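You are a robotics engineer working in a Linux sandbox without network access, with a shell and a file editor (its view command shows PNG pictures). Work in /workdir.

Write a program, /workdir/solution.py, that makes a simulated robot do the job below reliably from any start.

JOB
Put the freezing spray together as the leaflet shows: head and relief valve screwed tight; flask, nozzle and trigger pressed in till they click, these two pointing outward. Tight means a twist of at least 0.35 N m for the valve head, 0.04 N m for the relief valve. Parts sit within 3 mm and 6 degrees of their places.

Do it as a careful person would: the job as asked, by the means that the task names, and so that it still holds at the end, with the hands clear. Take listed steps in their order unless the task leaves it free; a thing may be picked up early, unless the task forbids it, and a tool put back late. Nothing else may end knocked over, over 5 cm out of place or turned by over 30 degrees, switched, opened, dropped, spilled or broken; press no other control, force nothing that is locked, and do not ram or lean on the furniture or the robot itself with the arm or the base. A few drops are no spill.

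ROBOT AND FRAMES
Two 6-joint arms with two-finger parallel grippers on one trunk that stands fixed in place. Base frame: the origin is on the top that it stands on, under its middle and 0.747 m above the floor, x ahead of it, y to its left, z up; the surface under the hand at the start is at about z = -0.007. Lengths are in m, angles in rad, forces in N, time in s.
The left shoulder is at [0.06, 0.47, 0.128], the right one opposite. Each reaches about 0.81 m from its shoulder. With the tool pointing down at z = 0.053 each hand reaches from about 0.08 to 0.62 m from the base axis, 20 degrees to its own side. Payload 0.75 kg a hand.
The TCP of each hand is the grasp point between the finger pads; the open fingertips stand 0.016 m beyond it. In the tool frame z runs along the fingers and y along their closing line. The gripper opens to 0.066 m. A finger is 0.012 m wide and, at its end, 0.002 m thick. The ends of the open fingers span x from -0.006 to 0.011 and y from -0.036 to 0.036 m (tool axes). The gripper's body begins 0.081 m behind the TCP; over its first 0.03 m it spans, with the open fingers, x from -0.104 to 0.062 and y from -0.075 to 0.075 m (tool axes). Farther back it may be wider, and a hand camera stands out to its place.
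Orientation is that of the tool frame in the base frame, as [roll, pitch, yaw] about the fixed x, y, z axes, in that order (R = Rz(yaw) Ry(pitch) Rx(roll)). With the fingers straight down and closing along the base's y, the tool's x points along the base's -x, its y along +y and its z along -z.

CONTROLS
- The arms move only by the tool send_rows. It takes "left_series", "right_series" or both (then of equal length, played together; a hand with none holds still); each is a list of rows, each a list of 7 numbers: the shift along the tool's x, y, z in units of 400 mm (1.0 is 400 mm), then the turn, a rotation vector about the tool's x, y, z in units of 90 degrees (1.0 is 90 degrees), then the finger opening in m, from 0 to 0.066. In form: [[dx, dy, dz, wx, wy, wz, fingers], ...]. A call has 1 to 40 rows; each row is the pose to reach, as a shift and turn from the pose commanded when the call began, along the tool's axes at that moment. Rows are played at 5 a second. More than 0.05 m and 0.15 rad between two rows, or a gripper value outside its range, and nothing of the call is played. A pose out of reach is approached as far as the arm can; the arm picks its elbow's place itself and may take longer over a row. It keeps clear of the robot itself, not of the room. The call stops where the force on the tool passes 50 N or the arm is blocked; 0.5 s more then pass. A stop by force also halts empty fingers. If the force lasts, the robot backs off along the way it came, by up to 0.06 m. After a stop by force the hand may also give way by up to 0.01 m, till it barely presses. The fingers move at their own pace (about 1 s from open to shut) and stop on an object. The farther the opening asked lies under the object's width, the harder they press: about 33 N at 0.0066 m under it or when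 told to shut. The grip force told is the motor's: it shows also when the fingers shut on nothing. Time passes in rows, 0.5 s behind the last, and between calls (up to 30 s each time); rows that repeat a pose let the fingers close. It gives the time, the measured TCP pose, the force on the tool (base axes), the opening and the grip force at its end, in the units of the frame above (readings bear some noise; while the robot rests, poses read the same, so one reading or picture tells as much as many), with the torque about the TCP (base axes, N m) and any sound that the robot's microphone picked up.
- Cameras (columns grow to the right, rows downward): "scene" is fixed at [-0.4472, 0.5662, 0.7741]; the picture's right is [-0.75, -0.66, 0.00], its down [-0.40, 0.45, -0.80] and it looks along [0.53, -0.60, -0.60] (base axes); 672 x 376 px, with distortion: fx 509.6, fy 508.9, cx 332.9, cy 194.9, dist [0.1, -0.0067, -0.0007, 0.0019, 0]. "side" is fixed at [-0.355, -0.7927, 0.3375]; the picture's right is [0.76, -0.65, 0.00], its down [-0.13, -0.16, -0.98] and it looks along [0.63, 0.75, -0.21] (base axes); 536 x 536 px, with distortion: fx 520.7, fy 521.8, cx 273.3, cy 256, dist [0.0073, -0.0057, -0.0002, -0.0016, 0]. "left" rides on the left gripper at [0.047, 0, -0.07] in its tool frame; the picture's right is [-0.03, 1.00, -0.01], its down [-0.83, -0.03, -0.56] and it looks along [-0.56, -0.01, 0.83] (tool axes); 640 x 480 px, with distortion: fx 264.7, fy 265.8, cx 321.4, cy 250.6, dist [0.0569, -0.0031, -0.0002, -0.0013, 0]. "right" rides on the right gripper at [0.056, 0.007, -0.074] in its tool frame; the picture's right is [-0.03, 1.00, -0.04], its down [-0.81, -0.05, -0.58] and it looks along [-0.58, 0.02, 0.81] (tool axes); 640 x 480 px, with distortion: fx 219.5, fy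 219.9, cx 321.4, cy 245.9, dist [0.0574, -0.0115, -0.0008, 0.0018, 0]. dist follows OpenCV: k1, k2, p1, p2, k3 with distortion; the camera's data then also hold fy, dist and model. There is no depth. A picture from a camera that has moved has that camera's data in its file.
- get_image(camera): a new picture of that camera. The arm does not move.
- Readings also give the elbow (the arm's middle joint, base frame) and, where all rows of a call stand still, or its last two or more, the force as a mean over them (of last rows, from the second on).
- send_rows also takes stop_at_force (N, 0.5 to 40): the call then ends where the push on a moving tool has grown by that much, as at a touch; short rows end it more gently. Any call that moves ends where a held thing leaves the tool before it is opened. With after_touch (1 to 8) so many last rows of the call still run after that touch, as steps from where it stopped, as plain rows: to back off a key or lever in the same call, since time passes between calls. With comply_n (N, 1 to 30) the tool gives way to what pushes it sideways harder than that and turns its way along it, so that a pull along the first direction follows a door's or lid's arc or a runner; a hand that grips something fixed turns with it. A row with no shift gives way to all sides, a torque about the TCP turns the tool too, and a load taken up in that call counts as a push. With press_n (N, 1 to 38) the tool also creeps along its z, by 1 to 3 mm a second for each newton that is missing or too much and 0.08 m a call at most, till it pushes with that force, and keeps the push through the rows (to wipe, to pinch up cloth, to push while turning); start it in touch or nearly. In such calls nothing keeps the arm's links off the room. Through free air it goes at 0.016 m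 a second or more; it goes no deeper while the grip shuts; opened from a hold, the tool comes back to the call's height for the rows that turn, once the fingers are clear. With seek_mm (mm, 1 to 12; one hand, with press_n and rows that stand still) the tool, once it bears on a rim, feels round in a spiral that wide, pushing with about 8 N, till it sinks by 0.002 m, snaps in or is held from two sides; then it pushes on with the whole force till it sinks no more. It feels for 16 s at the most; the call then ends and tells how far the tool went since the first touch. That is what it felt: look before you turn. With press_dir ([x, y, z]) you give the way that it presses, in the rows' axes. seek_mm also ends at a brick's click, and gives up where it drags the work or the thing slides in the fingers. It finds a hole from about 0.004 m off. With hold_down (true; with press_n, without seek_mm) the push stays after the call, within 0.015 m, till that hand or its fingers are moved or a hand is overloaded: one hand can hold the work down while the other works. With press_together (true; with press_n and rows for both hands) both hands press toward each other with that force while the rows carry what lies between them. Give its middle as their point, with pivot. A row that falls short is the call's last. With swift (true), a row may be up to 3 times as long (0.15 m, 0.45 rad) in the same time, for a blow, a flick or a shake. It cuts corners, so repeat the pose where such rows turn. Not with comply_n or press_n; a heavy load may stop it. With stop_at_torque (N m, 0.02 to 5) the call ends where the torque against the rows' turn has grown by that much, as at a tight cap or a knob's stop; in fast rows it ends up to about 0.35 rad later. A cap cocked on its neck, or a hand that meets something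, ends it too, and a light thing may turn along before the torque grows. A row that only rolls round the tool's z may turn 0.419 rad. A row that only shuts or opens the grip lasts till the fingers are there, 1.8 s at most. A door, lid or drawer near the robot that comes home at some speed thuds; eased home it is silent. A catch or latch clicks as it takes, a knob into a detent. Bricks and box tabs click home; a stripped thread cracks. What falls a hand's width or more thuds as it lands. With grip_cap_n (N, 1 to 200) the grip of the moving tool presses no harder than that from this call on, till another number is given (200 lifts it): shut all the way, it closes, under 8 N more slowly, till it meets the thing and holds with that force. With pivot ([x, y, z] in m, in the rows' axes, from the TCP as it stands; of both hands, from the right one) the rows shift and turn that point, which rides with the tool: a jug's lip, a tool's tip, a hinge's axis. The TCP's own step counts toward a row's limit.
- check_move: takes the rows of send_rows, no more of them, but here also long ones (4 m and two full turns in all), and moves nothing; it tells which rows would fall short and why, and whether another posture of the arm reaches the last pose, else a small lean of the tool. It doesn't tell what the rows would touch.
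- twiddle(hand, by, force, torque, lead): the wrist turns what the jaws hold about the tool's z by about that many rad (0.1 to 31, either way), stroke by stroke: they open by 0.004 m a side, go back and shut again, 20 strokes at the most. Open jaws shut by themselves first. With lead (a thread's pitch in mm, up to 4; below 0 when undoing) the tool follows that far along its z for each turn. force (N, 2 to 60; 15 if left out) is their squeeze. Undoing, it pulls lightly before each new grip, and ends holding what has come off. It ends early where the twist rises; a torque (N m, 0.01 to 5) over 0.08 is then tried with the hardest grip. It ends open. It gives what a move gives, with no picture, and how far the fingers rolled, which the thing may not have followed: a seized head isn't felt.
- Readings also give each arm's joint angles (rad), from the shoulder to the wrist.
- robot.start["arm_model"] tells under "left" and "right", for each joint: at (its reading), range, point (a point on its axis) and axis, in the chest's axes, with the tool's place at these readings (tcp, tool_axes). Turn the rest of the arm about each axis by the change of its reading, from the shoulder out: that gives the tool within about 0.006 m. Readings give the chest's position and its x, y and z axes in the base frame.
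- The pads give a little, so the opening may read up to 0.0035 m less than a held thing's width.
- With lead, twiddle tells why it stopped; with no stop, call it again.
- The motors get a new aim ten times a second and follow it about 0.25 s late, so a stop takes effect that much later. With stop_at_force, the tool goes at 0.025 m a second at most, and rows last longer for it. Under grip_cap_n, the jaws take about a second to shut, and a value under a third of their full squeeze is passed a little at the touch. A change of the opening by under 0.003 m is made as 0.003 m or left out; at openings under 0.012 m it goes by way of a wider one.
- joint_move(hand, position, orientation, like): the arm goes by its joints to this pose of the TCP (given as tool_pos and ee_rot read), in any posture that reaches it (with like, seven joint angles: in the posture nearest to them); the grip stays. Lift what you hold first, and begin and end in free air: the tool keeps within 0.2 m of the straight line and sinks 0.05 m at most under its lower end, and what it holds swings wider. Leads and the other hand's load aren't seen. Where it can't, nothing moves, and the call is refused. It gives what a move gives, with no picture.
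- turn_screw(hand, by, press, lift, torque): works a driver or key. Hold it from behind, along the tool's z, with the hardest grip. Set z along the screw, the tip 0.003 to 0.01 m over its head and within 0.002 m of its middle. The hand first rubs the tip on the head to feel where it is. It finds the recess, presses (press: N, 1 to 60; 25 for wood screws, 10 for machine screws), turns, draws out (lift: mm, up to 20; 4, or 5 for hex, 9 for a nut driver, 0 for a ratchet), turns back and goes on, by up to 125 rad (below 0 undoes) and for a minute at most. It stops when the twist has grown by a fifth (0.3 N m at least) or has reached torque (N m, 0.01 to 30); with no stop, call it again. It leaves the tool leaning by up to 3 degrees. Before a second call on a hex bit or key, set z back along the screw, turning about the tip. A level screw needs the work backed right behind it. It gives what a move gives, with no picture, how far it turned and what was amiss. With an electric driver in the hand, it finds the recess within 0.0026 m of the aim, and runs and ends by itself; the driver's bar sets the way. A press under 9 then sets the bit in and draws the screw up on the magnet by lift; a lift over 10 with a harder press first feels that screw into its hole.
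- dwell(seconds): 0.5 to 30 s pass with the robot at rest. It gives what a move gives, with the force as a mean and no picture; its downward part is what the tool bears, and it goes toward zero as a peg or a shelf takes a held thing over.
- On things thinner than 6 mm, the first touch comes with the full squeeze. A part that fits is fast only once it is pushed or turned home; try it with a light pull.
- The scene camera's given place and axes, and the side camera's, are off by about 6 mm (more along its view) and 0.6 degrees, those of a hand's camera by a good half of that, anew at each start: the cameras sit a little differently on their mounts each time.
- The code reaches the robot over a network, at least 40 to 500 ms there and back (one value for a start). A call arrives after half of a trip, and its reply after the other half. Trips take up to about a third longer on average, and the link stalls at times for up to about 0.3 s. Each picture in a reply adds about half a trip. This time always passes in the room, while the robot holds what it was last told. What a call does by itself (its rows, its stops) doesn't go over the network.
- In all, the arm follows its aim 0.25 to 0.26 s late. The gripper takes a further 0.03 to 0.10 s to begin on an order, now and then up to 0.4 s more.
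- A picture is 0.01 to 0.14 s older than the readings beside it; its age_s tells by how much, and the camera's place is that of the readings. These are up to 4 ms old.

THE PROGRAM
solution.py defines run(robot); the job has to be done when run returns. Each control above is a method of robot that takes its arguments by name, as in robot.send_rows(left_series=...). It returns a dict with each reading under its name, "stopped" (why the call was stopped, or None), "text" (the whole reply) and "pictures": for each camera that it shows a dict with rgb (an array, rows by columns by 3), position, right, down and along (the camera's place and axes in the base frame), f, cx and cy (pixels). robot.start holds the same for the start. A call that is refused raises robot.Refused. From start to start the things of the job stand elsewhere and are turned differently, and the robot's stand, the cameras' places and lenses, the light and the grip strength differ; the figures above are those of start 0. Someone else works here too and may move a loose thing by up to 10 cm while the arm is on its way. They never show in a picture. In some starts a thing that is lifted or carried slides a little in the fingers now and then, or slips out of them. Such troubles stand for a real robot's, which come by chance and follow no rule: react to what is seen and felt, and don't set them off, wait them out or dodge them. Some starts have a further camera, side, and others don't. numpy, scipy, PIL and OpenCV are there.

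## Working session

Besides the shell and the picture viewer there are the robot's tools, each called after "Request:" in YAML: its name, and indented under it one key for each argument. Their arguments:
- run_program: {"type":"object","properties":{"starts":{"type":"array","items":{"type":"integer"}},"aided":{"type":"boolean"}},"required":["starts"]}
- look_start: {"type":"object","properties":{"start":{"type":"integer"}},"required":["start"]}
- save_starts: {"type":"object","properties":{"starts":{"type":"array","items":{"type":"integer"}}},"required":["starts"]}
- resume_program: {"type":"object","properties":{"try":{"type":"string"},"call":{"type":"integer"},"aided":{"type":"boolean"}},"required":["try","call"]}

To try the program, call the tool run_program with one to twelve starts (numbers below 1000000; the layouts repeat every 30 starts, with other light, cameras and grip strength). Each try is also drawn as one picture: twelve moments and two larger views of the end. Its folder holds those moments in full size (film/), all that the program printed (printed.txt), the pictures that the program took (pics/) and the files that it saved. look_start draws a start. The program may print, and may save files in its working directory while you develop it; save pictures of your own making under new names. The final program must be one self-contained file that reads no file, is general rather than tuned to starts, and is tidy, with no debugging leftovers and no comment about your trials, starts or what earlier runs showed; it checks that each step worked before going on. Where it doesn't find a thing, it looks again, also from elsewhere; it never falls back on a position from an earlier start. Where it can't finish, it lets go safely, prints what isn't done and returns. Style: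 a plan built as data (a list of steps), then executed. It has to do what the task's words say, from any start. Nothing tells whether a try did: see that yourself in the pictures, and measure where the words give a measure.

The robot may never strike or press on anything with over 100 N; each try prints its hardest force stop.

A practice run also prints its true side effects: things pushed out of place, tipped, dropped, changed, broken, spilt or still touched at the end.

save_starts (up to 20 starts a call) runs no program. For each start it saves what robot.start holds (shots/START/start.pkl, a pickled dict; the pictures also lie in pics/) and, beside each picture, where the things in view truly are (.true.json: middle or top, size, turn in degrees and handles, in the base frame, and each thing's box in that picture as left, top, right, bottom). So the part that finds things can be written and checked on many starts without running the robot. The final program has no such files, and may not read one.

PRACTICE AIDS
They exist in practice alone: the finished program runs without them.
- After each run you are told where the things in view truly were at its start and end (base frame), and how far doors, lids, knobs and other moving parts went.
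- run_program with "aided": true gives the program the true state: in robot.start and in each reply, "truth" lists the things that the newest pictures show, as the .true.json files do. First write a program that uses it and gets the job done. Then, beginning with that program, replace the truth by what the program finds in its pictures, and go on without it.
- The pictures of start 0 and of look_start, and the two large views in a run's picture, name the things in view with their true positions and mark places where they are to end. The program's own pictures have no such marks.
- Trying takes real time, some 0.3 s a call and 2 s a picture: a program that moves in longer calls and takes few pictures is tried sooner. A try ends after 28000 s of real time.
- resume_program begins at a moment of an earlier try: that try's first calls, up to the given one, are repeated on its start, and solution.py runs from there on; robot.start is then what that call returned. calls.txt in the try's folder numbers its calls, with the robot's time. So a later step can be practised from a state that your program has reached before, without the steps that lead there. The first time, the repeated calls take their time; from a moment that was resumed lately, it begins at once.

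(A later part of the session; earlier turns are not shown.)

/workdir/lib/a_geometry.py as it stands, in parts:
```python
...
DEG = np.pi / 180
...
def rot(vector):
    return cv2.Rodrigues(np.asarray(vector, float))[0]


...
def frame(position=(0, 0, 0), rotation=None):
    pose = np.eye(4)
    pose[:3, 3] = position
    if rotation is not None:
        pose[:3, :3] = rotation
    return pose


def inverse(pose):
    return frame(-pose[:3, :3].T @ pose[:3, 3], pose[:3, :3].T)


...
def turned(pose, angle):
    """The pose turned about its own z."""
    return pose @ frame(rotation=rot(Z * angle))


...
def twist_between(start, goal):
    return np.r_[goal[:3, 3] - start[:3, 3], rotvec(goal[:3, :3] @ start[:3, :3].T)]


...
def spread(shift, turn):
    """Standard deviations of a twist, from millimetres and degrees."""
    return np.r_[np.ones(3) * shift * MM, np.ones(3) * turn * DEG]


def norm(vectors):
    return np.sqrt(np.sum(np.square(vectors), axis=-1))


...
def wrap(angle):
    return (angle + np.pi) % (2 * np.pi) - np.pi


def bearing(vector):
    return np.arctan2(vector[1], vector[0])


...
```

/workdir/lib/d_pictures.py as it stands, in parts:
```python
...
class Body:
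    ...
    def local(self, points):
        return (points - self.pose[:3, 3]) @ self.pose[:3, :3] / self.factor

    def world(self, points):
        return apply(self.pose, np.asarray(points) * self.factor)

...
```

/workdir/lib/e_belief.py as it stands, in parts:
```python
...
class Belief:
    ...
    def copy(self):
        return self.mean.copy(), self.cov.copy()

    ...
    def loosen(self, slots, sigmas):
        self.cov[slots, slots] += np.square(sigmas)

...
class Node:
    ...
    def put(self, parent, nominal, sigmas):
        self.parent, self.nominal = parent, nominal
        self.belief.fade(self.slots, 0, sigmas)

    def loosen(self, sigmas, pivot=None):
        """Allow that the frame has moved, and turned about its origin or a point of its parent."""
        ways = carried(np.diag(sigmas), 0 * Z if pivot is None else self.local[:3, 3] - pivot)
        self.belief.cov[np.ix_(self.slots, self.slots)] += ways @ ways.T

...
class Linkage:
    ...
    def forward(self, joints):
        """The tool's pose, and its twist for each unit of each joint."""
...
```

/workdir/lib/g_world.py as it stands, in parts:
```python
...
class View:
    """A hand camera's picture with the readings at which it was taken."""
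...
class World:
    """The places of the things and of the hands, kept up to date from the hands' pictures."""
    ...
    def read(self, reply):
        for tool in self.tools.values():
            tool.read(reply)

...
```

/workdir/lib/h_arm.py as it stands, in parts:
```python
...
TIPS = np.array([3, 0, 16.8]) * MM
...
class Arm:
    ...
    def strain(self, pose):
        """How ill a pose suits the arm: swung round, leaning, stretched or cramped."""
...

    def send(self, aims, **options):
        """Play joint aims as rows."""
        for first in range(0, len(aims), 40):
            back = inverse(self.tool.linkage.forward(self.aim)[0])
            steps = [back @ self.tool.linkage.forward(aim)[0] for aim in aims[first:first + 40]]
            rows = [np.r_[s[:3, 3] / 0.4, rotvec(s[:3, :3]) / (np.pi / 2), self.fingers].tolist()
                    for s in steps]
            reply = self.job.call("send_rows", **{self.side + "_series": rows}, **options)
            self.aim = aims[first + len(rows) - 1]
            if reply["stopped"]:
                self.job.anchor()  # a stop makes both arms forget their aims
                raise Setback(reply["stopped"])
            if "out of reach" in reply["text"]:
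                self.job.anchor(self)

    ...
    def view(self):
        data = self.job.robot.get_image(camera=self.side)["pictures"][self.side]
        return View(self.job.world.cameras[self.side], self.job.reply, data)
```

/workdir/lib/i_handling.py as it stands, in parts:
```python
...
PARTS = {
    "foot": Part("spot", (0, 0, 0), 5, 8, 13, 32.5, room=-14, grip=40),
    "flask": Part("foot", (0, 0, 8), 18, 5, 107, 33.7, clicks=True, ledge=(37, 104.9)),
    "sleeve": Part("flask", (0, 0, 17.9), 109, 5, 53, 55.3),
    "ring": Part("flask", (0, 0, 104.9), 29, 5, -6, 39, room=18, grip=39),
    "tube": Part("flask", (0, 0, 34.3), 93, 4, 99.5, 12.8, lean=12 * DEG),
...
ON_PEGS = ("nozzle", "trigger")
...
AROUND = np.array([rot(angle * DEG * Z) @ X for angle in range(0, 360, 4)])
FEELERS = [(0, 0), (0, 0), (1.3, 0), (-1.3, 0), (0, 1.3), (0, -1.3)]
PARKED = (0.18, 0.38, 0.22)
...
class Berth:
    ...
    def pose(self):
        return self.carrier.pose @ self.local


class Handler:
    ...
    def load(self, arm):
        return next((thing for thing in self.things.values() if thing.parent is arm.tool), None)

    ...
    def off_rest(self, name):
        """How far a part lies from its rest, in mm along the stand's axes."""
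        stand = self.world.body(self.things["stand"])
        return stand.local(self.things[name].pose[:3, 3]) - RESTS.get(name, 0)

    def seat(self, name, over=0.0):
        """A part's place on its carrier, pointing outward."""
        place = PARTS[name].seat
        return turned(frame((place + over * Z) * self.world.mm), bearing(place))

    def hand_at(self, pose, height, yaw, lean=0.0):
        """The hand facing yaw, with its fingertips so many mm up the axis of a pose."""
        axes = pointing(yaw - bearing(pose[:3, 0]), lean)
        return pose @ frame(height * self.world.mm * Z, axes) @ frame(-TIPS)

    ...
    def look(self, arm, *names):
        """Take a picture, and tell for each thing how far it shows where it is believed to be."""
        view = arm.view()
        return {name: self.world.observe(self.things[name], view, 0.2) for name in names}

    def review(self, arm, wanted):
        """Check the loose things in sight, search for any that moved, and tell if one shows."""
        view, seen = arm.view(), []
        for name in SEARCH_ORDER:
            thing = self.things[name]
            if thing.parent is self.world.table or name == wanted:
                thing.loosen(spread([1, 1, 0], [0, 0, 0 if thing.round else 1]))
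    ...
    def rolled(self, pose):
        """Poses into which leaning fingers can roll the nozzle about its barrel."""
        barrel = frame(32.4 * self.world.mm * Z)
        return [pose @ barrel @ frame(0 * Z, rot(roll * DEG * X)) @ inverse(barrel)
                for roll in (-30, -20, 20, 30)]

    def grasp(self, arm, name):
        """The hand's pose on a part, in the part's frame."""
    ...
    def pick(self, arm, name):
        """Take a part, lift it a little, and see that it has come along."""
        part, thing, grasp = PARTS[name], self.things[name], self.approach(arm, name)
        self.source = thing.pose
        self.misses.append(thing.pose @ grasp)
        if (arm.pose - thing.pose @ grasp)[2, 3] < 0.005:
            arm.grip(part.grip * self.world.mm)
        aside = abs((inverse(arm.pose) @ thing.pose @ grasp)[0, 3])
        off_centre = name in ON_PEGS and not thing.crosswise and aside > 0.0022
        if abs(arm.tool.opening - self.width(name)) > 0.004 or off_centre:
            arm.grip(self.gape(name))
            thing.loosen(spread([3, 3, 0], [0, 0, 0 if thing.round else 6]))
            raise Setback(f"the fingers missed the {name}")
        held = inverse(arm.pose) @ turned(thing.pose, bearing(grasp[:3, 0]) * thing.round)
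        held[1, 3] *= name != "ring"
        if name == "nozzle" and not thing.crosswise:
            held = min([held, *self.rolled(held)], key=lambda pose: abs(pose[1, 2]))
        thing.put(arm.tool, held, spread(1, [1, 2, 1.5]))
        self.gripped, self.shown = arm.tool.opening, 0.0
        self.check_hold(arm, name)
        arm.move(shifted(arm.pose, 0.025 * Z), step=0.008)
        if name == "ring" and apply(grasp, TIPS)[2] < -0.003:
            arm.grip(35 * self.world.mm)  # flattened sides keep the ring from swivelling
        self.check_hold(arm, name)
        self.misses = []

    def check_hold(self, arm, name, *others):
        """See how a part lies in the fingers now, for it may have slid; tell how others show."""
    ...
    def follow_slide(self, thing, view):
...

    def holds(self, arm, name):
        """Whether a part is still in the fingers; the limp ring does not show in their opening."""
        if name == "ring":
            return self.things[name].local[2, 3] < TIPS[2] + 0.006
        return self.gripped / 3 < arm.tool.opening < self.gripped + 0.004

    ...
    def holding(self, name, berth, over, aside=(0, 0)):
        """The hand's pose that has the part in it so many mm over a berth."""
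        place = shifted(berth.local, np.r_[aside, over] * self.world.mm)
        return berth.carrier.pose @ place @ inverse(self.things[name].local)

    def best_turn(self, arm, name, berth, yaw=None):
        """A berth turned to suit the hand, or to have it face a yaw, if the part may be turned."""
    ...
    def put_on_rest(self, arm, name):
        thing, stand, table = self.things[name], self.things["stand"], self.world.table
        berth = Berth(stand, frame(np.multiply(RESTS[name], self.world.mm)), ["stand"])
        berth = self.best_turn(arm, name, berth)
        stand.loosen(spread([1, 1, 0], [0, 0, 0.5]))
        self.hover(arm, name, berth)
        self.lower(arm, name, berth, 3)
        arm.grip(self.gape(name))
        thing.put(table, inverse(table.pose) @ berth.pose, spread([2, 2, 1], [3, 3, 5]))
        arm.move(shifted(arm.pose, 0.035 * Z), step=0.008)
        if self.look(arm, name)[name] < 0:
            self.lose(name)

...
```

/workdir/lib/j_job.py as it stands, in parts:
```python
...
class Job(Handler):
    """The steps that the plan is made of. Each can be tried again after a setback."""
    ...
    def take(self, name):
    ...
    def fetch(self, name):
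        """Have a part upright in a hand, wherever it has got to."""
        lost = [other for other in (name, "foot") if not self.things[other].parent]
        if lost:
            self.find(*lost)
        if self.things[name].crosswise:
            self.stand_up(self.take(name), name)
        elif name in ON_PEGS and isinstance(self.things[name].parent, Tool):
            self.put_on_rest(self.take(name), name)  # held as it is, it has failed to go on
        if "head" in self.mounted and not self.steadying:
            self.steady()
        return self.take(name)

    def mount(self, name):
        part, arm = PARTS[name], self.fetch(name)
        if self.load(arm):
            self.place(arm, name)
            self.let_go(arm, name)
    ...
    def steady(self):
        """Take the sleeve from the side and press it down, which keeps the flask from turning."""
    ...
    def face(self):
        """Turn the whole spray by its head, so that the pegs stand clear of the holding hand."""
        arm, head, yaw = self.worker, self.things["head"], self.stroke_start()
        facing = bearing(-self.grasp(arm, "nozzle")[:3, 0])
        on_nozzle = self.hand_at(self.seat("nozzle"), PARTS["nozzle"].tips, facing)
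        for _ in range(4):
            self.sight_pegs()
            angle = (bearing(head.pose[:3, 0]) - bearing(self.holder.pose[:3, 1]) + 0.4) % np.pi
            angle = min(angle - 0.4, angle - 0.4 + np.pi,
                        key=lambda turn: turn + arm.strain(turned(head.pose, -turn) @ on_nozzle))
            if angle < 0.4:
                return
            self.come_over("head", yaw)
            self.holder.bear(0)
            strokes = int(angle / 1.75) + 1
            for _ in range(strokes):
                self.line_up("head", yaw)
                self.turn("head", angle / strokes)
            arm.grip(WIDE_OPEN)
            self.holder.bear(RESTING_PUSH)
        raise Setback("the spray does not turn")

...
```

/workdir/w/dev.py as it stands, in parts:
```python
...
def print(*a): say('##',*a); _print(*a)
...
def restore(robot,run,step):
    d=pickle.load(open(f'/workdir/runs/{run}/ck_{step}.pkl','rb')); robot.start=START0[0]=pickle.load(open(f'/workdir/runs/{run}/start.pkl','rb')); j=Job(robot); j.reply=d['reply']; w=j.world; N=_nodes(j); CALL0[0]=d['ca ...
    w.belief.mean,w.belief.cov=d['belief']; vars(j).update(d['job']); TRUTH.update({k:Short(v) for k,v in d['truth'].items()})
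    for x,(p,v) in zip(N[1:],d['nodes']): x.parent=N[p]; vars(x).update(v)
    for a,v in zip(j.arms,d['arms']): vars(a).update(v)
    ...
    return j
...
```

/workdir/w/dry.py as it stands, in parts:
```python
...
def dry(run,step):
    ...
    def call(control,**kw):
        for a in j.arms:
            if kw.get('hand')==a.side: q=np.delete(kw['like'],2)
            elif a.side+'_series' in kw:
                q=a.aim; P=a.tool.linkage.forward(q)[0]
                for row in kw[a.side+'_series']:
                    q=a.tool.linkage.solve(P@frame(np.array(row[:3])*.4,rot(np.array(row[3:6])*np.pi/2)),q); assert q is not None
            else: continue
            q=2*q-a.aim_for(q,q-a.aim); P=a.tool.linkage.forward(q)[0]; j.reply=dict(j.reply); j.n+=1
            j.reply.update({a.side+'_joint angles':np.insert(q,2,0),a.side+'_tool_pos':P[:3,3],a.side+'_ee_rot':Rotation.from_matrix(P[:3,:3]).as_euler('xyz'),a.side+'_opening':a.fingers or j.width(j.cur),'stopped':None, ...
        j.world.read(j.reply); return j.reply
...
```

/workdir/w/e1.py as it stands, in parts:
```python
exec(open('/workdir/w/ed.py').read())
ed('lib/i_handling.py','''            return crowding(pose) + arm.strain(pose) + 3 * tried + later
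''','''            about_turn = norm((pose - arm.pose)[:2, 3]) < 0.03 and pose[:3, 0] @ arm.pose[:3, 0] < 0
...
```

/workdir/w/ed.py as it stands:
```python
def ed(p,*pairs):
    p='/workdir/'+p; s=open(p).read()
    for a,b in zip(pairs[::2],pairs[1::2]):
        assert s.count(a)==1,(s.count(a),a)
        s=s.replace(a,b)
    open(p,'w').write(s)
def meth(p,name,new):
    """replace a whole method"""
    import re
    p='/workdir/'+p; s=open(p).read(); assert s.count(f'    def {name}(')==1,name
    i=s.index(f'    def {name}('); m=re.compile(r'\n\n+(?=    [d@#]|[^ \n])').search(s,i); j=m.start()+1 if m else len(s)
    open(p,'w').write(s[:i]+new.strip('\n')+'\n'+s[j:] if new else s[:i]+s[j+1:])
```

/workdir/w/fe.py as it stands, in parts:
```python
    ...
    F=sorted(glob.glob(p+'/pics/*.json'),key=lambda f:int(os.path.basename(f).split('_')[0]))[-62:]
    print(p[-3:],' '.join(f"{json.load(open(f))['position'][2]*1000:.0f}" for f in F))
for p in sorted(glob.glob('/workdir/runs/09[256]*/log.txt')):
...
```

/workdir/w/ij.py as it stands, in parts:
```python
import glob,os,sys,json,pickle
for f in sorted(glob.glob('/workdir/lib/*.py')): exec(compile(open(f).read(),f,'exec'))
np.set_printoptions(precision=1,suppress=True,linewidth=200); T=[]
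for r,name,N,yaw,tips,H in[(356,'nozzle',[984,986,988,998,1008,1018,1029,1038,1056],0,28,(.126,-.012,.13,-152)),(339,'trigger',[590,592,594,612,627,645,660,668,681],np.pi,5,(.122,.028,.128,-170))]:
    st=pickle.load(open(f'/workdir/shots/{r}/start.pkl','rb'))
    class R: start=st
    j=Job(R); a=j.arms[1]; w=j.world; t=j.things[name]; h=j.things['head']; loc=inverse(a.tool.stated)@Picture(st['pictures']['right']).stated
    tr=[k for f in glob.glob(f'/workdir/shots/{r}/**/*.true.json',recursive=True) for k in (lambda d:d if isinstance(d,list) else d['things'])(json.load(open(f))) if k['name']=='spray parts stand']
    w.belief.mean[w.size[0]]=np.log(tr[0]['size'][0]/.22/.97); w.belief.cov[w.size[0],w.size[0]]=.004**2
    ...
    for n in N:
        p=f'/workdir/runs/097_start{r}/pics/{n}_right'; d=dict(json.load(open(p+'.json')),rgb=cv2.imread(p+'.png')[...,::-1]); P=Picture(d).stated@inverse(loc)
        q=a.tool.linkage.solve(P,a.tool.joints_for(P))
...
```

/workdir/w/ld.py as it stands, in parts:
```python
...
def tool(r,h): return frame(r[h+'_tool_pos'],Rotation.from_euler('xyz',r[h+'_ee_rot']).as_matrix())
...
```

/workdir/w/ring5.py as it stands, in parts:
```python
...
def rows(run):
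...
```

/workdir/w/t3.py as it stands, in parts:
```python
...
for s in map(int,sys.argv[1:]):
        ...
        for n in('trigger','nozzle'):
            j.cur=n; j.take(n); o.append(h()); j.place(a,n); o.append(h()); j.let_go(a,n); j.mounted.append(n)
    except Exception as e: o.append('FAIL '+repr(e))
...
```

View /workdir/w/a.png

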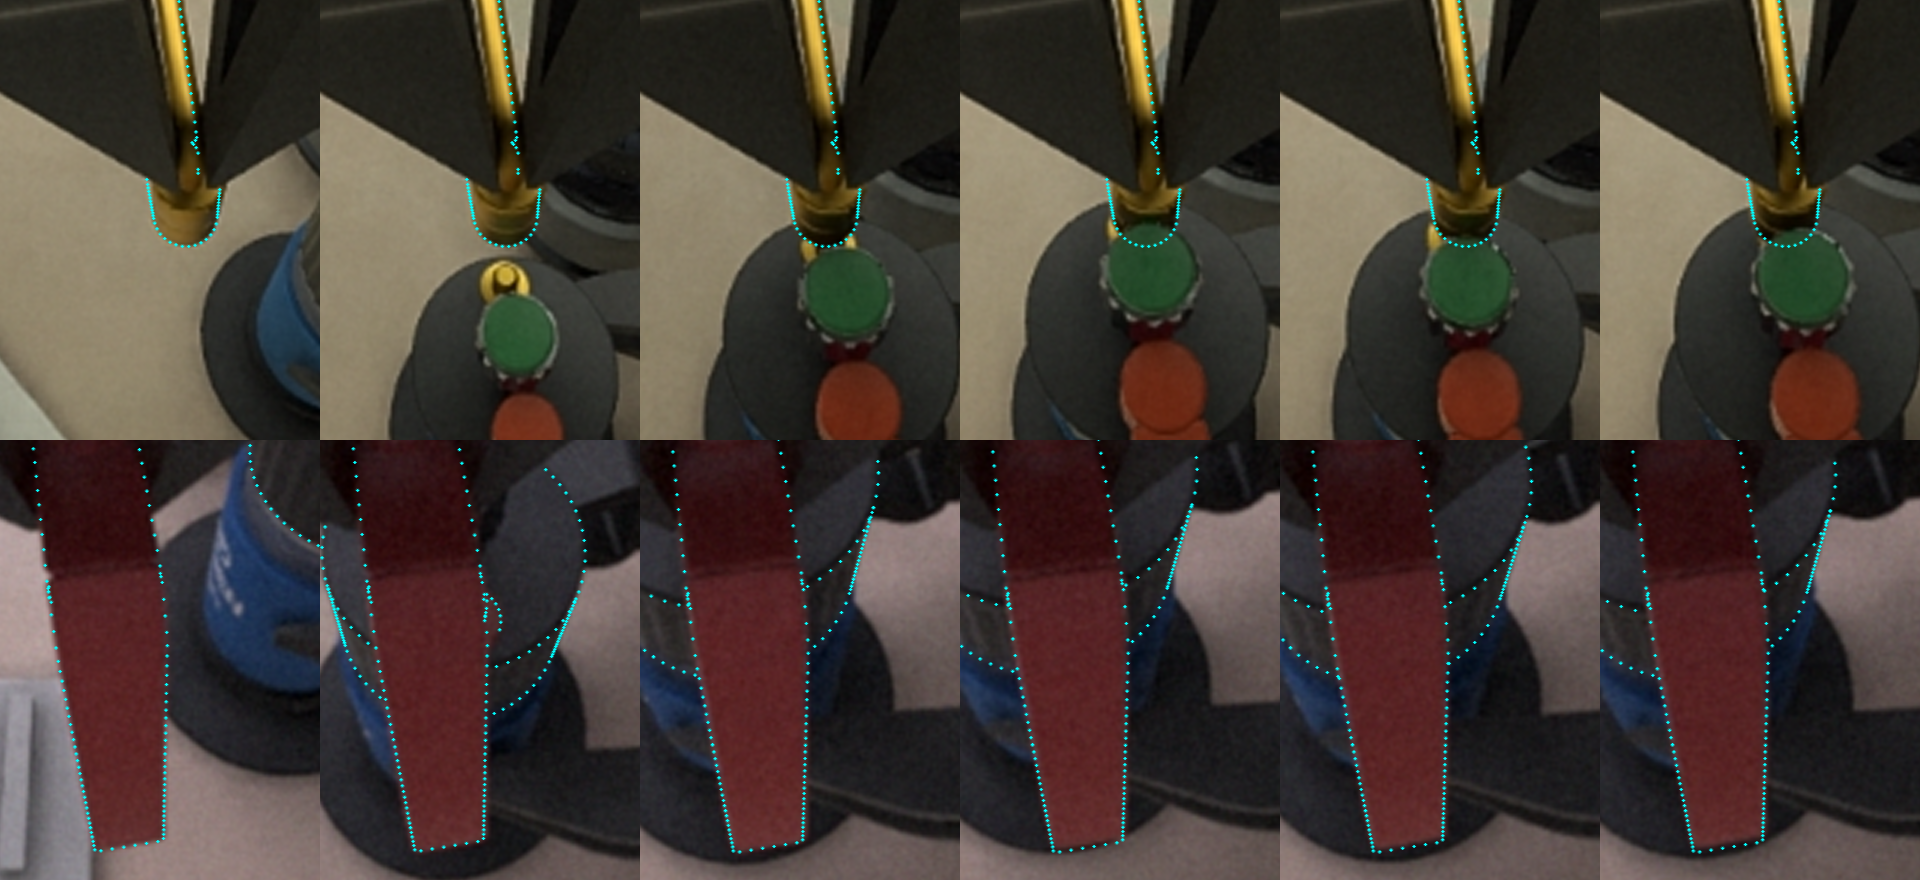

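```bash
cd /workdir && export OMP_NUM_THREADS=1 OPENBLAS_NUM_THREADS=1; cat > w/ik.py <<'E'
import glob,os,sys,json,pickle
for f in sorted(glob.glob('/workdir/lib/*.py')): exec(compile(open(f).read(),f,'exec'))
np.set_printoptions(precision=1,suppress=True,linewidth=200); T=[]
_f=World.fit
def lf(s,t,v):
    f=_f(s,t,v); print(f' {f.support:.2f}/{f.surprise:.1f}',end=''); return f
World.fit=lf
for r,name,N,yaw,tips in[(356,'nozzle',[979,981,984,986,988,998,1008,1018],0,28),(339,'trigger',[586,588,590,592,594,612,627,645,660,668,681,688],np.pi,5),(339,'trigger',[732,734,736,738,740],np.pi,5)]:
    st=pickle.load(open(f'/workdir/shots/{r}/start.pkl','rb'))
    class R: start=st
    j=Job(R); a=j.arms[1]; w=j.world; t=j.things[name]; rep=dict(st,right_opening=.0044 if name=='nozzle' else .012); w.read(rep)
    tr=[k for f in glob.glob(f'/workdir/shots/{r}/**/*.true.json',recursive=True) for k in (lambda d:d if isinstance(d,list) else d['things'])(json.load(open(f))) if k['name']=='spray parts stand']
    w.belief.mean[w.size[0]]=np.log(tr[0]['size'][0]/.22/.97); w.belief.cov[w.size[0],w.size[0]]=.004**2
    t.put(a.tool,inverse(j.hand_at(np.eye(4),tips,yaw)),spread(1,[1,2,1.5])); j.shown=0; j.gripped=a.tool.opening
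    for n in N:
        p=f'/workdir/runs/097_start{r}/pics/{n}_right'; d=dict(json.load(open(p+'.json')),rgb=cv2.imread(p+'.png')[...,::-1]); a.view=lambda:View(w.cameras['right'],rep,d)
        print(r,n,np.array(d['position'])*1000,f"pitch {np.degrees(np.arcsin(-d['along'][2])):.1f}",end=''); j.check_hold(a,name); print('',(t.local[:3,3]-TIPS)*1000,t.local[:2,2]/DEG)
E
python w/ik.py; for r in 095_start284 095_start292 096_start328 095_start280; do echo $r; n=$(grep -n "== 15 mount" runs/$r/log.txt | head -1 | cut -d: -f1); tail -n +$n runs/$r/log.txt | grep "trigger sup\|sink left\|in hand\|==" | head -36 | cut -c1-130; done
```

```text
356 979 [ 166.6 -217.1  128.9] pitch 48.0 0.93/2.8 0.95/2.2 0.95/2.2 [-2.4  0.1 25.8] [2.9 0.1]
356 981 [ 166.4 -216.   151.7] pitch 48.3 0.96/0.2 [-2.4  0.1 25.8] [2.9 0.1]
356 984 [198.7 -47.9 280.3] pitch 57.2 0.93/1.2 [-2.4  0.1 25.8] [2.9 0.1]
356 986 [150.6  -3.9 295.8] pitch 56.9 0.92/1.3 [-2.4  0.1 25.8] [2.9 0.1]
356 988 [153.1  -3.6 271.3] pitch 56.5 0.90/1.3 [-2.4  0.1 25.8] [2.9 0.1]
356 998 [153.3  -1.6 265.7] pitch 57.1 0.79/1.6 0.80/1.2 0.80/0.8 0.80/0.8 [-3.   0.2 26.9] [ 4.8 -0.6]
356 1008 [152.1  -2.2 270.3] pitch 57.4 0.85/0.4 [-3.   0.2 26.9] [ 4.8 -0.6]
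356 1018 [151.6  -4.  264.6] pitch 57.5 0.83/0.9 [-3.   0.2 26.9] [ 4.8 -0.6]
339 586 [ 269.1 -224.1  142.6] pitch 60.7 0.96/1.7 0.97/1.5 0.97/1.5 [0.  0.  3.5] [ 2.3 -0. ]
339 588 [ 268.9 -225.1  164.9] pitch 61.3 0.99/0.5 [0.  0.  3.5] [ 2.3 -0. ]
339 590 [215.2  -2.7 261. ] pitch 64.7 0.85/1.0 [0.  0.  3.5] [ 2.3 -0. ]
339 592 [180.9  45.1 280. ] pitch 65.2 0.79/1.2 0.80/1.3 0.78/0.6 0.78/0.6 [1.1 0.1 1.7] [ 3.2 -0.3]
339 594 [180.7  54.6 253.5] pitch 65.7 0.80/1.2 [1.1 0.1 1.7] [ 3.2 -0.3]
339 612 [177.6  53.9 253.7] pitch 66.9 0.79/1.5 [1.1 0.1 1.7] [ 3.2 -0.3]
339 627 [178.4  52.  255.8] pitch 66.4 0.82/1.3 [1.1 0.1 1.7] [ 3.2 -0.3]
339 645 [177.3  54.4 254.5] pitch 66.8 0.75/1.1 [1.1 0.1 1.7] [ 3.2 -0.3]
339 660 [178.2  52.7 256.7] pitch 66.7 0.76/1.4 [1.1 0.1 1.7] [ 3.2 -0.3]
339 668 [178.1  53.4 257.8] pitch 66.6 0.75/1.2 [1.1 0.1 1.7] [ 3.2 -0.3]
339 681 [177.7  57.1 256. ] pitch 66.1 0.78/1.1 [1.1 0.1 1.7] [ 3.2 -0.3]
339 688 [ 269.7 -217.   167.8] pitch 63.7 0.90/2.1 0.98/1.5 0.98/1.5 [0.5 0.1 2.4] [ 4.  -0.1]
339 732 [ 269.6 -225.9  142.9] pitch 59.6 0.98/1.0 0.98/0.9 0.98/0.9 [-0.1 -0.   4.8] [1.1 0.5]
339 734 [ 270.8 -226.2  165.7] pitch 60.2 0.99/0.3 [-0.1 -0.   4.8] [1.1 0.5]
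339 736 [216.2  -1.2 259.2] pitch 64.3 0.86/0.9 0.86/0.8 0.86/0.4 0.86/0.4 [0.3 0.1 3.9] [1.6 0.4]
339 738 [183.3  40.8 277.4] pitch 64.9 0.80/0.8 [0.3 0.1 3.9] [1.6 0.4]
339 740 [185.3  55.8 252.8] pitch 64.6 0.82/1.6 0.81/1.9 0.81/1.9 [1.1 0.1 2.8] [2.3 0.2]
095_start284
== 15 mount trigger call 493 real 2112 k 0.973
    fit 496r trigger sup0.95 seen0.96 len228 m0.9 [-0.5  0.5  0.9 -0.   0.   0.1]
    fit 498r trigger sup0.89 seen1.00 len311 m1.5 [-0.3 -0.6  1.1  0.  -0.1  0. ]
    fit 501r trigger sup0.87 seen1.00 len393 m1.0 [-0.1 -0.7  0.6  0.  -0.  -0. ]
    fit 504r trigger sup0.90 seen0.88 len356 m0.4 [-0.  -0.3  0.2  0.1  0.  -0.2]
    fit 504r trigger sup0.90 seen0.88 len356 m0.3 [-0.  -0.3  0.2  0.1  0.  -0.2]
    fit 504r trigger sup0.90 seen0.88 len356 m0.3 [-0.  -0.3  0.2  0.1  0.  -0.2]
    fit 506r trigger sup0.91 seen0.89 len359 m0.3 [ 0.  -0.1  0.1  0.1 -0.  -0.1]
in hand trigger swing -22 [ 0.1  0.1 -0.2] [0.6 0.1] op -0.8
    fit 508r trigger sup0.79 seen0.89 len359 m0.5 [ 0.1  0.   0.3 -0.   0.2  0. ]
    fit 510r trigger sup0.17 seen0.88 len358 m1.0 [ 0.1 -0.1 -0.1  0.   0.2 -0. ]
    fit 510r trigger sup0.72 seen0.89 len342 m5.4 [-0.6 -1.   0.2 -1.2  3.4 -1.7]
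    fit 510r trigger sup0.87 seen0.87 len333 m1.9 [-0.2 -0.2  0.8 -1.3  4.  -3.6]
    fit 510r trigger sup0.87 seen0.87 len333 m1.9 [-0.2 -0.2  0.8 -1.3  4.  -3.6]
    fit 524r trigger sup0.70 seen0.86 len331 m1.5 [ 0.2  0.  -0.1 -0.   0.2 -0.4]
    fit 524r trigger sup0.78 seen0.87 len324 m1.9 [-0.4 -0.1 -0.3 -0.9  2.  -0.5]
    fit 524r trigger sup0.78 seen0.87 len324 m1.9 [-0.4 -0.1 -0.3 -0.9  2.  -0.5]
sink left 10.4 False
    fit 542r trigger sup0.57 seen0.87 len320 m1.6 [ 0.1 -0.1 -0.3  0.1  0.3 -0.2]
    fit 542r trigger sup0.64 seen0.86 len312 m1.6 [ 0.2  0.  -0.5 -0.1  1.1 -0.6]
    fit 542r trigger sup0.94 seen0.90 len306 m1.2 [-2.7 -0.7  0.4 -3.2 10.7 -1.1]
    fit 542r trigger sup0.94 seen0.90 len306 m1.2 [-2.7 -0.7  0.4 -3.2 10.7 -1.1]
sink left 11.4 False
    fit 560r trigger sup0.90 seen0.90 len303 m0.6 [-0.1  0.  -0.2 -0.1  0.  -0. ]
sink left 8.9 False
    fit 569r trigger sup0.91 seen0.90 len303 m0.7 [-0.1  0.  -0.2 -0.2 -0.   0. ]
sink left 8.4 False
    fit 582r trigger sup0.90 seen0.90 len302 m0.9 [-0.1  0.  -0.2 -0.2  0.  -0. ]
sink left 10.1 False
    fit 594r trigger sup0.91 seen0.90 len302 m1.0 [-0.1  0.  -0.3 -0.2  0.  -0.1]
sink left 11.1 False
    fit 606r trigger sup0.92 seen0.90 len302 m1.3 [-0.1  0.1 -0.2 -0.3  0.  -0.2]
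== None recover call 606 real 2741 k 0.974
== 15 mount trigger call 609 real 2761 k 0.974
    fit 611r trigger sup0.89 seen0.90 len302 m1.1 [-0.   0.2 -0.5  0.1  0.2 -0. ]
    fit 613r trigger sup0.92 seen0.90 len302 m1.1 [-0.   0.2 -0.5  0.1  0.2 -0. ]
095_start292
== 15 mount trigger call 598 real 2306 k 0.972
    fit 601r trigger sup0.98 seen0.96 len200 m0.6 [-0.1 -0.2  0.3 -0.   0.  -0.5]
    fit 603r trigger sup0.92 seen1.00 len278 m0.9 [ 0.1 -0.   0.6  0.1 -0.  -0.1]
    fit 608r trigger sup0.94 seen0.96 len350 m0.4 [-0.2 -0.2  0.1  0.  -0.  -0.1]
    fit 611r trigger sup0.94 seen0.84 len315 m0.6 [ 0.1 -0.3  0.3  0.1 -0.3 -0.6]
    fit 611r trigger sup0.94 seen0.84 len315 m0.6 [ 0.1 -0.3  0.3  0.2 -0.4 -0.6]
    fit 611r trigger sup0.94 seen0.84 len315 m0.6 [ 0.1 -0.3  0.3  0.2 -0.4 -0.6]
    fit 613r trigger sup0.96 seen0.88 len329 m1.1 [ 0.   0.   0.3  0.7 -0.7 -0.1]
in hand trigger swing -39 [ 0.3  0.2 -0.7] [ 0.8 -0.3] op -0.8
    fit 615r trigger sup0.79 seen0.88 len331 m1.3 [ 0.1  0.   0.6 -0.3  1.1  0.1]
    fit 615r trigger sup0.78 seen0.88 len331 m1.1 [ 0.1  0.   0.8 -0.3  1.1  0.2]
    fit 615r trigger sup0.80 seen0.89 len334 m0.5 [ 0.4 -0.1  0.9 -0.4  1.5  0.5]
    fit 615r trigger sup0.80 seen0.89 len334 m0.5 [ 0.4 -0.1  0.9 -0.4  1.5  0.5]
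    fit 617r trigger sup0.77 seen0.90 len340 m1.2 [ 0.2 -0.   0.7 -0.  -0.  -0. ]
    fit 631r trigger sup0.61 seen0.88 len327 m1.6 [ 0.2  0.  -0.6  0.1  0.3 -0.3]
    fit 631r trigger sup0.60 seen0.88 len321 m1.2 [ 0.2  0.1 -0.4  0.1  1.  -0.4]
    fit 631r trigger sup0.84 seen0.91 len288 m1.0 [-1.4 -0.3  1.7 -2.  10.8 -0.4]
    fit 631r trigger sup0.84 seen0.91 len288 m1.0 [-1.4 -0.3  1.7 -2.  10.8 -0.4]
sink left 11.9 False
    fit 649r trigger sup0.11 seen0.91 len288 m0.6 [ 0.1 -0.1  0.1  0.   0.1  0. ]
    fit 649r trigger sup0.20 seen0.91 len286 m2.0 [ 0.1 -0.4 -0.1  0.4  0.1 -0.2]
    fit 649r trigger sup0.68 seen1.00 len305 m3.2 [-3.9 -0.7  1.  -4.  19.9 -5.1]
    fit 649r trigger sup0.68 seen1.00 len305 m3.2 [-3.9 -0.7  1.  -4.  19.9 -5.1]
sink left 16.5 False
    fit 663r trigger sup0.68 seen1.00 len304 m1.5 [-0.2 -0.1 -0.   0.1  0.5 -0.4]
    fit 663r trigger sup0.70 seen1.00 len304 m1.3 [-0.3 -0.2 -0.  -0.1  0.9 -0.6]
    fit 663r trigger sup0.70 seen1.00 len304 m1.3 [-0.3 -0.2 -0.  -0.1  0.9 -0.6]
sink left 17.4 False
    fit 682r trigger sup0.66 seen1.00 len304 m0.8 [-0.  -0.  -0.1  0.1 -0.2 -0.2]
sink left 14.9 False
    fit 697r trigger sup0.68 seen1.00 len303 m0.8 [-0.  -0.  -0.1 -0.   0.1 -0.3]
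sink left 18.4 False
    fit 709r trigger sup0.66 seen1.00 len303 m0.8 [-0.  -0.  -0.1  0.   0.1 -0.2]
sink left 16.7 False
    fit 721r trigger sup0.63 seen1.00 len303 m0.8 [ 0.  -0.  -0.1  0.   0.1 -0.3]
== None recover call 721 real 2934 k 0.972
096_start328
== 15 mount trigger call 818 real 3862 k 0.943
    fit 822l trigger sup0.98 seen0.95 len229 m0.9 [ 0.1 -0.   0.5  0.   0.1 -0.7]
    fit 824l trigger sup0.96 seen1.00 len330 m1.6 [ 0.2  0.2  0.9 -0.3 -0.   0.3]
    fit 831l trigger sup0.94 seen0.94 len373 m1.2 [ 0.  -0.4 -0.4 -0.  -0.  -0.3]
    fit 835l trigger sup0.94 seen0.90 len391 m3.6 [ 0.5  1.3  1.  -0.4  0.7  4.6]
    fit 835l trigger sup0.94 seen0.90 len394 m3.8 [ 0.8  1.3  1.  -0.5  0.2  5.4]
    fit 835l trigger sup0.94 seen0.90 len394 m3.8 [ 0.8  1.3  1.  -0.5  0.2  5.4]
    fit 837l trigger sup0.96 seen0.90 len397 m0.9 [ 0.   0.1  0.3 -0.1  0.   0.2]
in hand trigger swing -7 [ 0.8 -0.  -0.4] [1.2 0.1] op -0.8
    fit 839l trigger sup0.86 seen0.90 len397 m1.1 [-0.1  0.   0.4 -0.  -0.1  0.2]
    fit 841l trigger sup0.88 seen0.90 len397 m1.5 [-0.3  0.1  0.6  0.1 -0.3  0.2]
    fit 844l trigger sup0.88 seen0.90 len397 m1.7 [-0.3  0.   0.8  0.  -0.3  0.2]
    fit 844l trigger sup0.87 seen0.91 len399 m1.6 [-0.5  0.   1.2  0.  -0.5  0.2]
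    fit 844l trigger sup0.87 seen0.91 len399 m1.6 [-0.5  0.   1.2  0.  -0.5  0.2]
sink left 11.7 False
    fit 852l trigger sup0.87 seen0.90 len397 m0.5 [-0.1  0.   0.1  0.  -0.   0.1]
sink left 1.9 False
    fit 875l trigger sup0.89 seen1.00 len289 m1.2 [ 0.1 -0.1 -0.3 -0.7 -0.8 -1. ]
== 16 mount nozzle call 875 real 4148 k 0.943
in hand nozzle swing -6 [-0.5  0.1  0.1] [0.3 0.6] op -0.9
    fit 896l trigger sup0.92 seen0.25 len56 m0.3 [ 0.  -0.1 -0.   0.1  0.   0.1]
    fit 899l trigger sup0.85 seen0.31 len84 m0.4 [-0.   0.1 -0.  -0.1 -0.  -0. ]
sink left -0.5 True
    fit 920l trigger sup0.89 seen1.00 len280 m0.7 [ 0.   0.1 -0.  -0.2 -0.1 -0.7]
== 17 snug call 920 real 4352 k 0.943
    fit 923l trigger sup0.96 seen1.00 len385 m1.5 [ 0.1 -0.  -0.5  0.6 -0.1 -0.1]
    fit 925l trigger sup0.92 seen1.00 len450 m1.0 [ 0.1 -0.1 -0.2  0.1  0.1  0. ]
    fit 927l trigger sup0.91 seen0.96 len538 m0.9 [ 0.1 -0.  -0.1 -0.1  0.2 -0. ]
== 18 finish call 935 real 4432 k 0.943
    fit 948l trigger sup0.95 seen0.94 len264 m2.3 [-0.2 -1.2 -0.3 -0.   0.   3.4]
095_start280
== 15 mount trigger call 508 real 1796 k 0.969
    fit 511r trigger sup0.95 seen1.00 len256 m1.1 [-0.2 -0.6  0.4 -0.3 -0.3 -0.1]
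    fit 513r trigger sup0.90 seen1.00 len327 m1.5 [-0.4 -0.1  1.  -0.2 -0.1 -0.2]
    fit 516r trigger sup0.89 seen1.00 len423 m0.6 [-0.4  0.   0.2 -0.1 -0.1 -0.1]
    fit 520r trigger sup0.96 seen0.84 len360 m1.2 [-0.8  0.6  0.3  0.1 -0.7  0.6]
    fit 520r trigger sup0.95 seen0.84 len359 m1.1 [-0.9  0.6  0.4  0.1 -0.7  0.6]
    fit 520r trigger sup0.95 seen0.84 len359 m1.1 [-0.9  0.6  0.4  0.1 -0.7  0.6]
    fit 522r trigger sup0.97 seen0.88 len377 m1.5 [-0.1  0.   0.5  0.6 -1.   0.1]
in hand trigger swing -62 [ 0.3 -0.  -0.5] [ 0.8 -0.1] op -0.8
    fit 524r trigger sup0.94 seen0.88 len378 m1.4 [-0.   0.   0.4  0.3 -1.1 -0. ]
    fit 526r trigger sup0.94 seen0.88 len378 m1.6 [-0.2 -0.   0.7  0.2 -1.2  0. ]
    fit 526r trigger sup0.94 seen0.89 len381 m1.3 [-0.3 -0.   0.9  0.3 -1.4  0.1]
    fit 526r trigger sup0.94 seen0.89 len381 m1.3 [-0.3 -0.   0.9  0.3 -1.4  0.1]
    fit 528r trigger sup0.92 seen0.89 len381 m0.7 [-0.1 -0.1  0.3  0.  -0.1 -0. ]
sink left 16.2 False
    fit 542r trigger sup0.94 seen0.89 len380 m0.7 [-0.1 -0.   0.2  0.  -0.2  0. ]
sink left 1.9 False
    fit 568r trigger sup0.94 seen1.00 len299 m1.0 [-0.1  0.1 -0.4  0.1 -0.4  0.1]
== 16 mount nozzle call 568 real 2015 k 0.969
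in hand nozzle swing -61 [-0.1  0.   0.2] [ 0.4 -0.9] op -0.7
    fit 587r trigger sup0.67 seen0.32 len64 m0.6 [ 0.  -0.1  0.3  0.1  0.   0.1]
    fit 590r trigger sup0.55 seen0.40 len94 m0.3 [ 0.  -0.   0.1  0.   0.   0. ]
sink left 6.5 False
    fit 615r trigger sup0.94 seen1.00 len262 m0.6 [-0.1 -0.1 -0.2  0.1 -0.   0.2]
== 17 snug call 615 real 2235 k 0.969
    fit 618r trigger sup0.91 seen1.00 len355 m1.3 [-0.1  0.1  0.6  0.  -0.2  0.2]
    fit 620r trigger sup0.89 seen1.00 len414 m1.0 [-0.2  0.   0.4 -0.  -0.   0. ]
    fit 622r trigger sup0.79 seen1.00 len585 m0.8 [ 0.  -0.2 -0.2 -0.1  0.   0.5]
== 18 finish call 630 real 2334 k 0.969
    fit 643r trigger sup0.93 seen1.00 len276 m1.7 [ 0.2 -0.1 -0.7  0.  -0.1  1.7]
```

```bash
cd /workdir && export OMP_NUM_THREADS=1 OPENBLAS_NUM_THREADS=1; cat > /tmp/e98.py <<'E'
exec(open('/workdir/w/ed.py').read())
ed('lib/h_arm.py',
'''    def send(self, aims, **options):
        """Play joint aims as rows."""
''','''    def bridge(self, aim):
        """The aims that lead up to one that is more than a row away, as after a hard push."""
        leap = twist_between(*(self.tool.linkage.forward(end)[0] for end in (self.aim, aim)))
        only_rolls = np.allclose(self.aim[:5], aim[:5])
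        count = 0 if only_rolls else int(max(norm(leap[:3]) / 0.046, norm(leap[3:]) / 0.14))
        return list(np.linspace(self.aim, aim, count + 2)[1:-1])

    def send(self, aims, **options):
        """Play joint aims as rows."""
        aims = self.bridge(aims[0]) + aims
''')
ed('lib/i_handling.py',
'''(0, 1.3), (0, -1.3)]''','''(0, 1.3), (0, -1.3), (2.6, 0), (-2.6, 0)]''',
'''        if name == "nozzle" and not thing.crosswise:
            held = min([held, *self.rolled(held)], key=lambda pose: abs(pose[1, 2]))
        thing.put(arm.tool, held, spread(1, [1, 2, 1.5]))
''','''        rolls = name == "nozzle" and not thing.crosswise and norm(self.off_rest(name)[:2]) > 4
        if name == "nozzle" and not thing.crosswise:
            held = min([held, *self.rolled(held)], key=lambda pose: abs(pose[1, 2]))
        thing.put(arm.tool, held, spread(1, [1, 2, 1.5]))
        thing.loosen(rolls * spread([2, 1, 2], [6, 6, 2]), TIPS)
''',
'''        view = arm.view()
        fit = self.world.fit(self.things[name], view)
        # The same sight again would add only its errors.
        if not (fit and self.shown > 0 and fit.support > 0.38 + self.shown and fit.surprise < 1.5):
            self.follow_slide(self.things[name], view)
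''','''        view = arm.view()
        fit = self.world.fit(self.things[name], view) if self.shown > 0 else None
        # The same sight again would add only its errors.
        if not (fit and fit.support > 0.38 + self.shown and fit.surprise < 1.5):
            unmoved = self.world.belief.copy()
            self.follow_slide(self.things[name], view)
            if name in ON_PEGS and fit and fit.support > 0.46 + self.shown and fit.surprise < 2.2:
                self.world.belief.restore(unmoved)  # a slide explains the picture no better
''',
'''    def holds(self, arm, name):''','''    def held_squarely(self, name):
        """Whether a part for a peg lies deep and straight in the fingers, facing the camera."""
        square = inverse(self.hand_at(frame(), PARTS[name].tips, np.pi))
        return norm(twist_between(square, self.things[name].local) / spread(3.6, 7)) < 1

    def holds(self, arm, name):''',
'''        berth = self.best_turn(arm, name, berth)
        stand.loosen(''','''        berth = self.best_turn(arm, name, berth)
        if name == "nozzle":  # where the wrist needs it, the barrel goes beside its prop
            turns = [replace(berth, local=turned(berth.local, angle * DEG))
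                     for angle in (0, -35, 35, -55, 55)]
            berth = min(turns, key=lambda turn: max(arm.strain(self.holding(name, turn, 0)), 8))
        stand.loosen(''')
ed('lib/j_job.py',
'''            self.steady()
        return self.take(name)
''','''            self.steady()
        arm = self.take(name)
        if name == "nozzle" and not self.held_squarely(name):
            self.put_on_rest(arm, name)
            arm = self.take(name)
        return arm
''',
'''        facing = bearing(-self.grasp(arm, "nozzle")[:3, 0])
        on_nozzle = self.hand_at(self.seat("nozzle"), PARTS["nozzle"].tips, facing)
''','''        on_nozzle = self.hand_at(self.seat("nozzle"), PARTS["nozzle"].tips, np.pi)
''')
ed('w/dry.py','''                for row in kw[a.side+'_series']:
''','''                last=np.eye(4)
                for row in kw[a.side+'_series']:
                    S=frame(np.array(row[:3])*.4,rot(np.array(row[3:6])*np.pi/2)); d=twist_between(last,S); last=S
                    assert norm(d[:3])<.05 and (norm(d[3:])<.15 or norm(d[3:5])<.01 and abs(d[5])<.419),d
''')
ed('w/t3.py',"j.take(n); o.append(h());","j.fetch(n); o.append(h());",
"    try:\n","    _p=j.put_on_rest; j.put_on_rest=lambda a,n:(o.append('[rest '+h()),_p(a,n),o.append(h()+f' {D.wrap(D.bearing(j.things[n].pose[:3,0])-D.bearing(j.things[\"stand\"].pose[:3,0]))/DEG:.0f}]'))\n    try:\n")
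E
python /tmp/e98.py; awk 'length>100' lib/*.py; (timeout 200 python w/t3.py 26 11 0 > /tmp/t1.txt 2>&1 &); time timeout 200 python w/t3.py 13 23; timeout 100 python w/ik.py; cat /tmp/t1.txt; grep -h "in hand nozzle" runs/09*/log.txt
```

```text
13 -30/-2 -81/75 44/-51 99/-109
13 -30/-5 103/-119 [rest 44/-67 -30/14 0] -30/13 -77/64
23 -1/-30 -81/75 [rest -100/72 -1/-20 0] -1/-18 99/-109
23 -1/-33 103/-119 [rest -100/70 -1/-22 0] -1/-21 -77/65
356 979 [ 166.6 -217.1  128.9] pitch 48.0 0.95/2.2 0.95/2.2 [-2.4  0.1 25.8] [2.9 0.1]
356 981 [ 166.4 -216.   151.7] pitch 48.3 0.96/0.2 [-2.4  0.1 25.8] [2.9 0.1]
356 984 [198.7 -47.9 280.3] pitch 57.2 0.93/1.2 [-2.4  0.1 25.8] [2.9 0.1]
356 986 [150.6  -3.9 295.8] pitch 56.9 0.92/1.3 [-2.4  0.1 25.8] [2.9 0.1]
356 988 [153.1  -3.6 271.3] pitch 56.5 0.90/1.3 [-2.4  0.1 25.8] [2.9 0.1]
356 998 [153.3  -1.6 265.7] pitch 57.1 0.79/1.6 0.80/1.2 0.80/0.8 0.80/0.8 [-2.4  0.1 25.8] [2.9 0.1]
356 1008 [152.1  -2.2 270.3] pitch 57.4 0.84/1.7 0.84/1.4 0.84/1.4 [-2.4  0.1 25.8] [2.9 0.1]
356 1018 [151.6  -4.  264.6] pitch 57.5 0.79/1.6 0.81/1.6 0.81/1.6 [-2.4  0.1 25.8] [2.9 0.1]
339 586 [ 269.1 -224.1  142.6] pitch 60.7 0.97/1.5 0.97/1.5 [0.  0.  3.5] [ 2.3 -0. ]
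339 588 [ 268.9 -225.1  164.9] pitch 61.3 0.99/0.5 [0.  0.  3.5] [ 2.3 -0. ]
339 590 [215.2  -2.7 261. ] pitch 64.7 0.85/1.0 [0.  0.  3.5] [ 2.3 -0. ]
339 592 [180.9  45.1 280. ] pitch 65.2 0.79/1.2 0.80/1.3 0.78/0.6 0.78/0.6 [0.  0.  3.5] [ 2.3 -0. ]
339 594 [180.7  54.6 253.5] pitch 65.7 0.76/1.6 0.81/2.2 0.81/2.2 [0.9 0.1 2.1] [ 3.1 -0.1]
339 612 [177.6  53.9 253.7] pitch 66.9 0.80/1.6 0.79/1.2 0.79/1.2 [0.9 0.1 2.1] [ 3.1 -0.1]
339 627 [178.4  52.  255.8] pitch 66.4 0.83/1.4 [0.9 0.1 2.1] [ 3.1 -0.1]
339 645 [177.3  54.4 254.5] pitch 66.8 0.76/1.1 [0.9 0.1 2.1] [ 3.1 -0.1]
339 660 [178.2  52.7 256.7] pitch 66.7 0.76/1.4 [0.9 0.1 2.1] [ 3.1 -0.1]
339 668 [178.1  53.4 257.8] pitch 66.6 0.77/1.3 [0.9 0.1 2.1] [ 3.1 -0.1]
339 681 [177.7  57.1 256. ] pitch 66.1 0.78/1.2 [0.9 0.1 2.1] [ 3.1 -0.1]
339 688 [ 269.7 -217.   167.8] pitch 63.7 0.90/1.6 0.98/1.2 0.98/1.2 [0.4 0.  2.6] [ 3.9 -0. ]
339 732 [ 269.6 -225.9  142.9] pitch 59.6 0.98/0.9 0.98/0.9 [-0.1 -0.   4.8] [1.1 0.5]
339 734 [ 270.8 -226.2  165.7] pitch 60.2 0.99/0.3 [-0.1 -0.   4.8] [1.1 0.5]
339 736 [216.2  -1.2 259.2] pitch 64.3 0.86/0.9 0.86/0.8 0.86/0.4 0.86/0.4 [-0.1 -0.   4.8] [1.1 0.5]
339 738 [183.3  40.8 277.4] pitch 64.9 0.79/1.4 [-0.1 -0.   4.8] [1.1 0.5]
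339 740 [185.3  55.8 252.8] pitch 64.6 0.75/1.7 0.80/2.3 0.80/2.3 [ 0.7 -0.   3.4] [2.  0.2]
26 -27/-9 -81/75 [rest -6/5 124/-148 -35] -56/31 99/-108
26 -27/-12 103/-119 [rest -6/4 124/-151 -35] -56/28 -77/65
11 10/-28 -81/75 [rest 145/-112 10/-7 0] 10/-8 99/-109
11 10/-30 103/-119 [rest 145/-114 10/-8 0] 10/-10 -77/64
0 -10/-16 -81/75 -10/4 99/-109
0 -10/-19 103/-119 -10/2 -77/65
in hand nozzle swing 5 [ 0.  -0.2 -0.1] [0.3 0.2] op -0.7
in hand nozzle swing 18 [ 0.3  0.1 -0.3] [0.1 0.2] op -0.9
in hand nozzle swing -5 [ 0.5  0.  -0.1] [ 0.9 -0.3] op -0.8
in hand nozzle swing 12 [-0.5  0.   0.4] [0.7 0.4] op -0.6
in hand nozzle swing 12 [-0.3  0.1 -0.2] [0.1 0.6] op -0.6
in hand nozzle swing 4 [ 0.6 -0.2  0.6] [0.3 0.3] op -0.8
in hand nozzle swing 14 [-0.  -0.1 -0.7] [0.4 0.1] op -0.6
in hand nozzle swing 3 [ 0.2 -0.1 -1. ] [ 0.3 -0.1] op -1.0
in hand nozzle swing -10 [ 0.2 -0.  -0.1] [-0.3  0.2] op -0.7
in hand nozzle swing -8 [-0. -0. -1.] [ 0.6 -0.4] op -0.9
in hand nozzle swing 4 [-0.3 -0.1 -0.6] [0.8 0.4] op -1.0
in hand nozzle swing -0 [ 0.1 -0.1  0.1] [0.  0.5] op -0.9
in hand nozzle swing -35 [ 0.3 -0.  -0.9] [ 1.6 -0.7] op 2.3
in hand nozzle swing -157 [35.3  8.4  7.5] [ -1.2 -57.2] op -1.3
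in hand nozzle swing -67 [0.3 0.8 5. ] [ 0.8 -1. ] op -0.6
in hand nozzle swing -14 [-0.3 -0.  -0.3] [ 0.7 -0.7] op -0.8
in hand nozzle swing 2 [ 0.  -0.1 -0.2] [0.2 0.5] op -0.8
in hand nozzle swing 26 [-0.6 -0.1 -0.7] [0.5 0.3] op -0.9
in hand nozzle swing -61 [-0.1  0.   0.2] [ 0.4 -0.9] op -0.7
in hand nozzle swing 45 [ 0.9 -0.1  4.8] [-4.1  1.3] op -0.8
in hand nozzle swing -22 [ 0.7 -0.1 -0.2] [ 0.3 -0.3] op -0.8
in hand nozzle swing -17 [ 0.4 -0.1  0.5] [1.  0.4] op -0.6
in hand nozzle swing -65 [ 0.5 -0.4  0.1] [ 0.7 -0.3] op -0.6
in hand nozzle swing 0 [ 0.5 -0.  -0.1] [ 0.2 -0.7] op -0.8
in hand nozzle swing 1 [ 0.3 -0.1 -0.4] [ 0.2 -0.1] op -0.8
in hand nozzle swing 31 [-0.2  0.   0.3] [ 0.1 -0.1] op -0.8
in hand nozzle swing -16 [-0.3 -0.2 -0.3] [-0.4  0.9] op -0.7
in hand nozzle swing -38 [-0.2 -0.1 -0.3] [0.5 0.2] op -0.8
in hand nozzle swing -10 [ 0.3 -0.1 -0.4] [ 0.8 -0.2] op -0.7
in hand nozzle swing 1 [-0.2  0.  -0. ] [ 0.5 -0.4] op -0.8
in hand nozzle swing 144 [0.2 0.  3.1] [-3.2  0.7] op -0.7
in hand nozzle swing 13 [ 0.5 -0.   0.3] [0.6 0.4] op -0.8
in hand nozzle swing -100 [ 0.8 -0.1  0.5] [-0.7 -0.7] op -0.8
in hand nozzle swing 114 [-0.5  0.  -1.9] [-1.8  2.3] op -0.6
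in hand nozzle swing 14 [ 0.5 -0.1  0.2] [ 0.3 -0.7] op -0.8
in hand nozzle swing -3 [ 0.6 -0.1 -0.3] [ 0.2 -0.7] op -0.8
in hand nozzle swing -13 [ 0.1  0.  -0.8] [ 0.4 -0.7] op -0.7
in hand nozzle swing -6 [-0.5  0.1  0.1] [0.3 0.6] op -0.9
real	0m9.315s
user	0m8.943s
sys	0m0.181s
```

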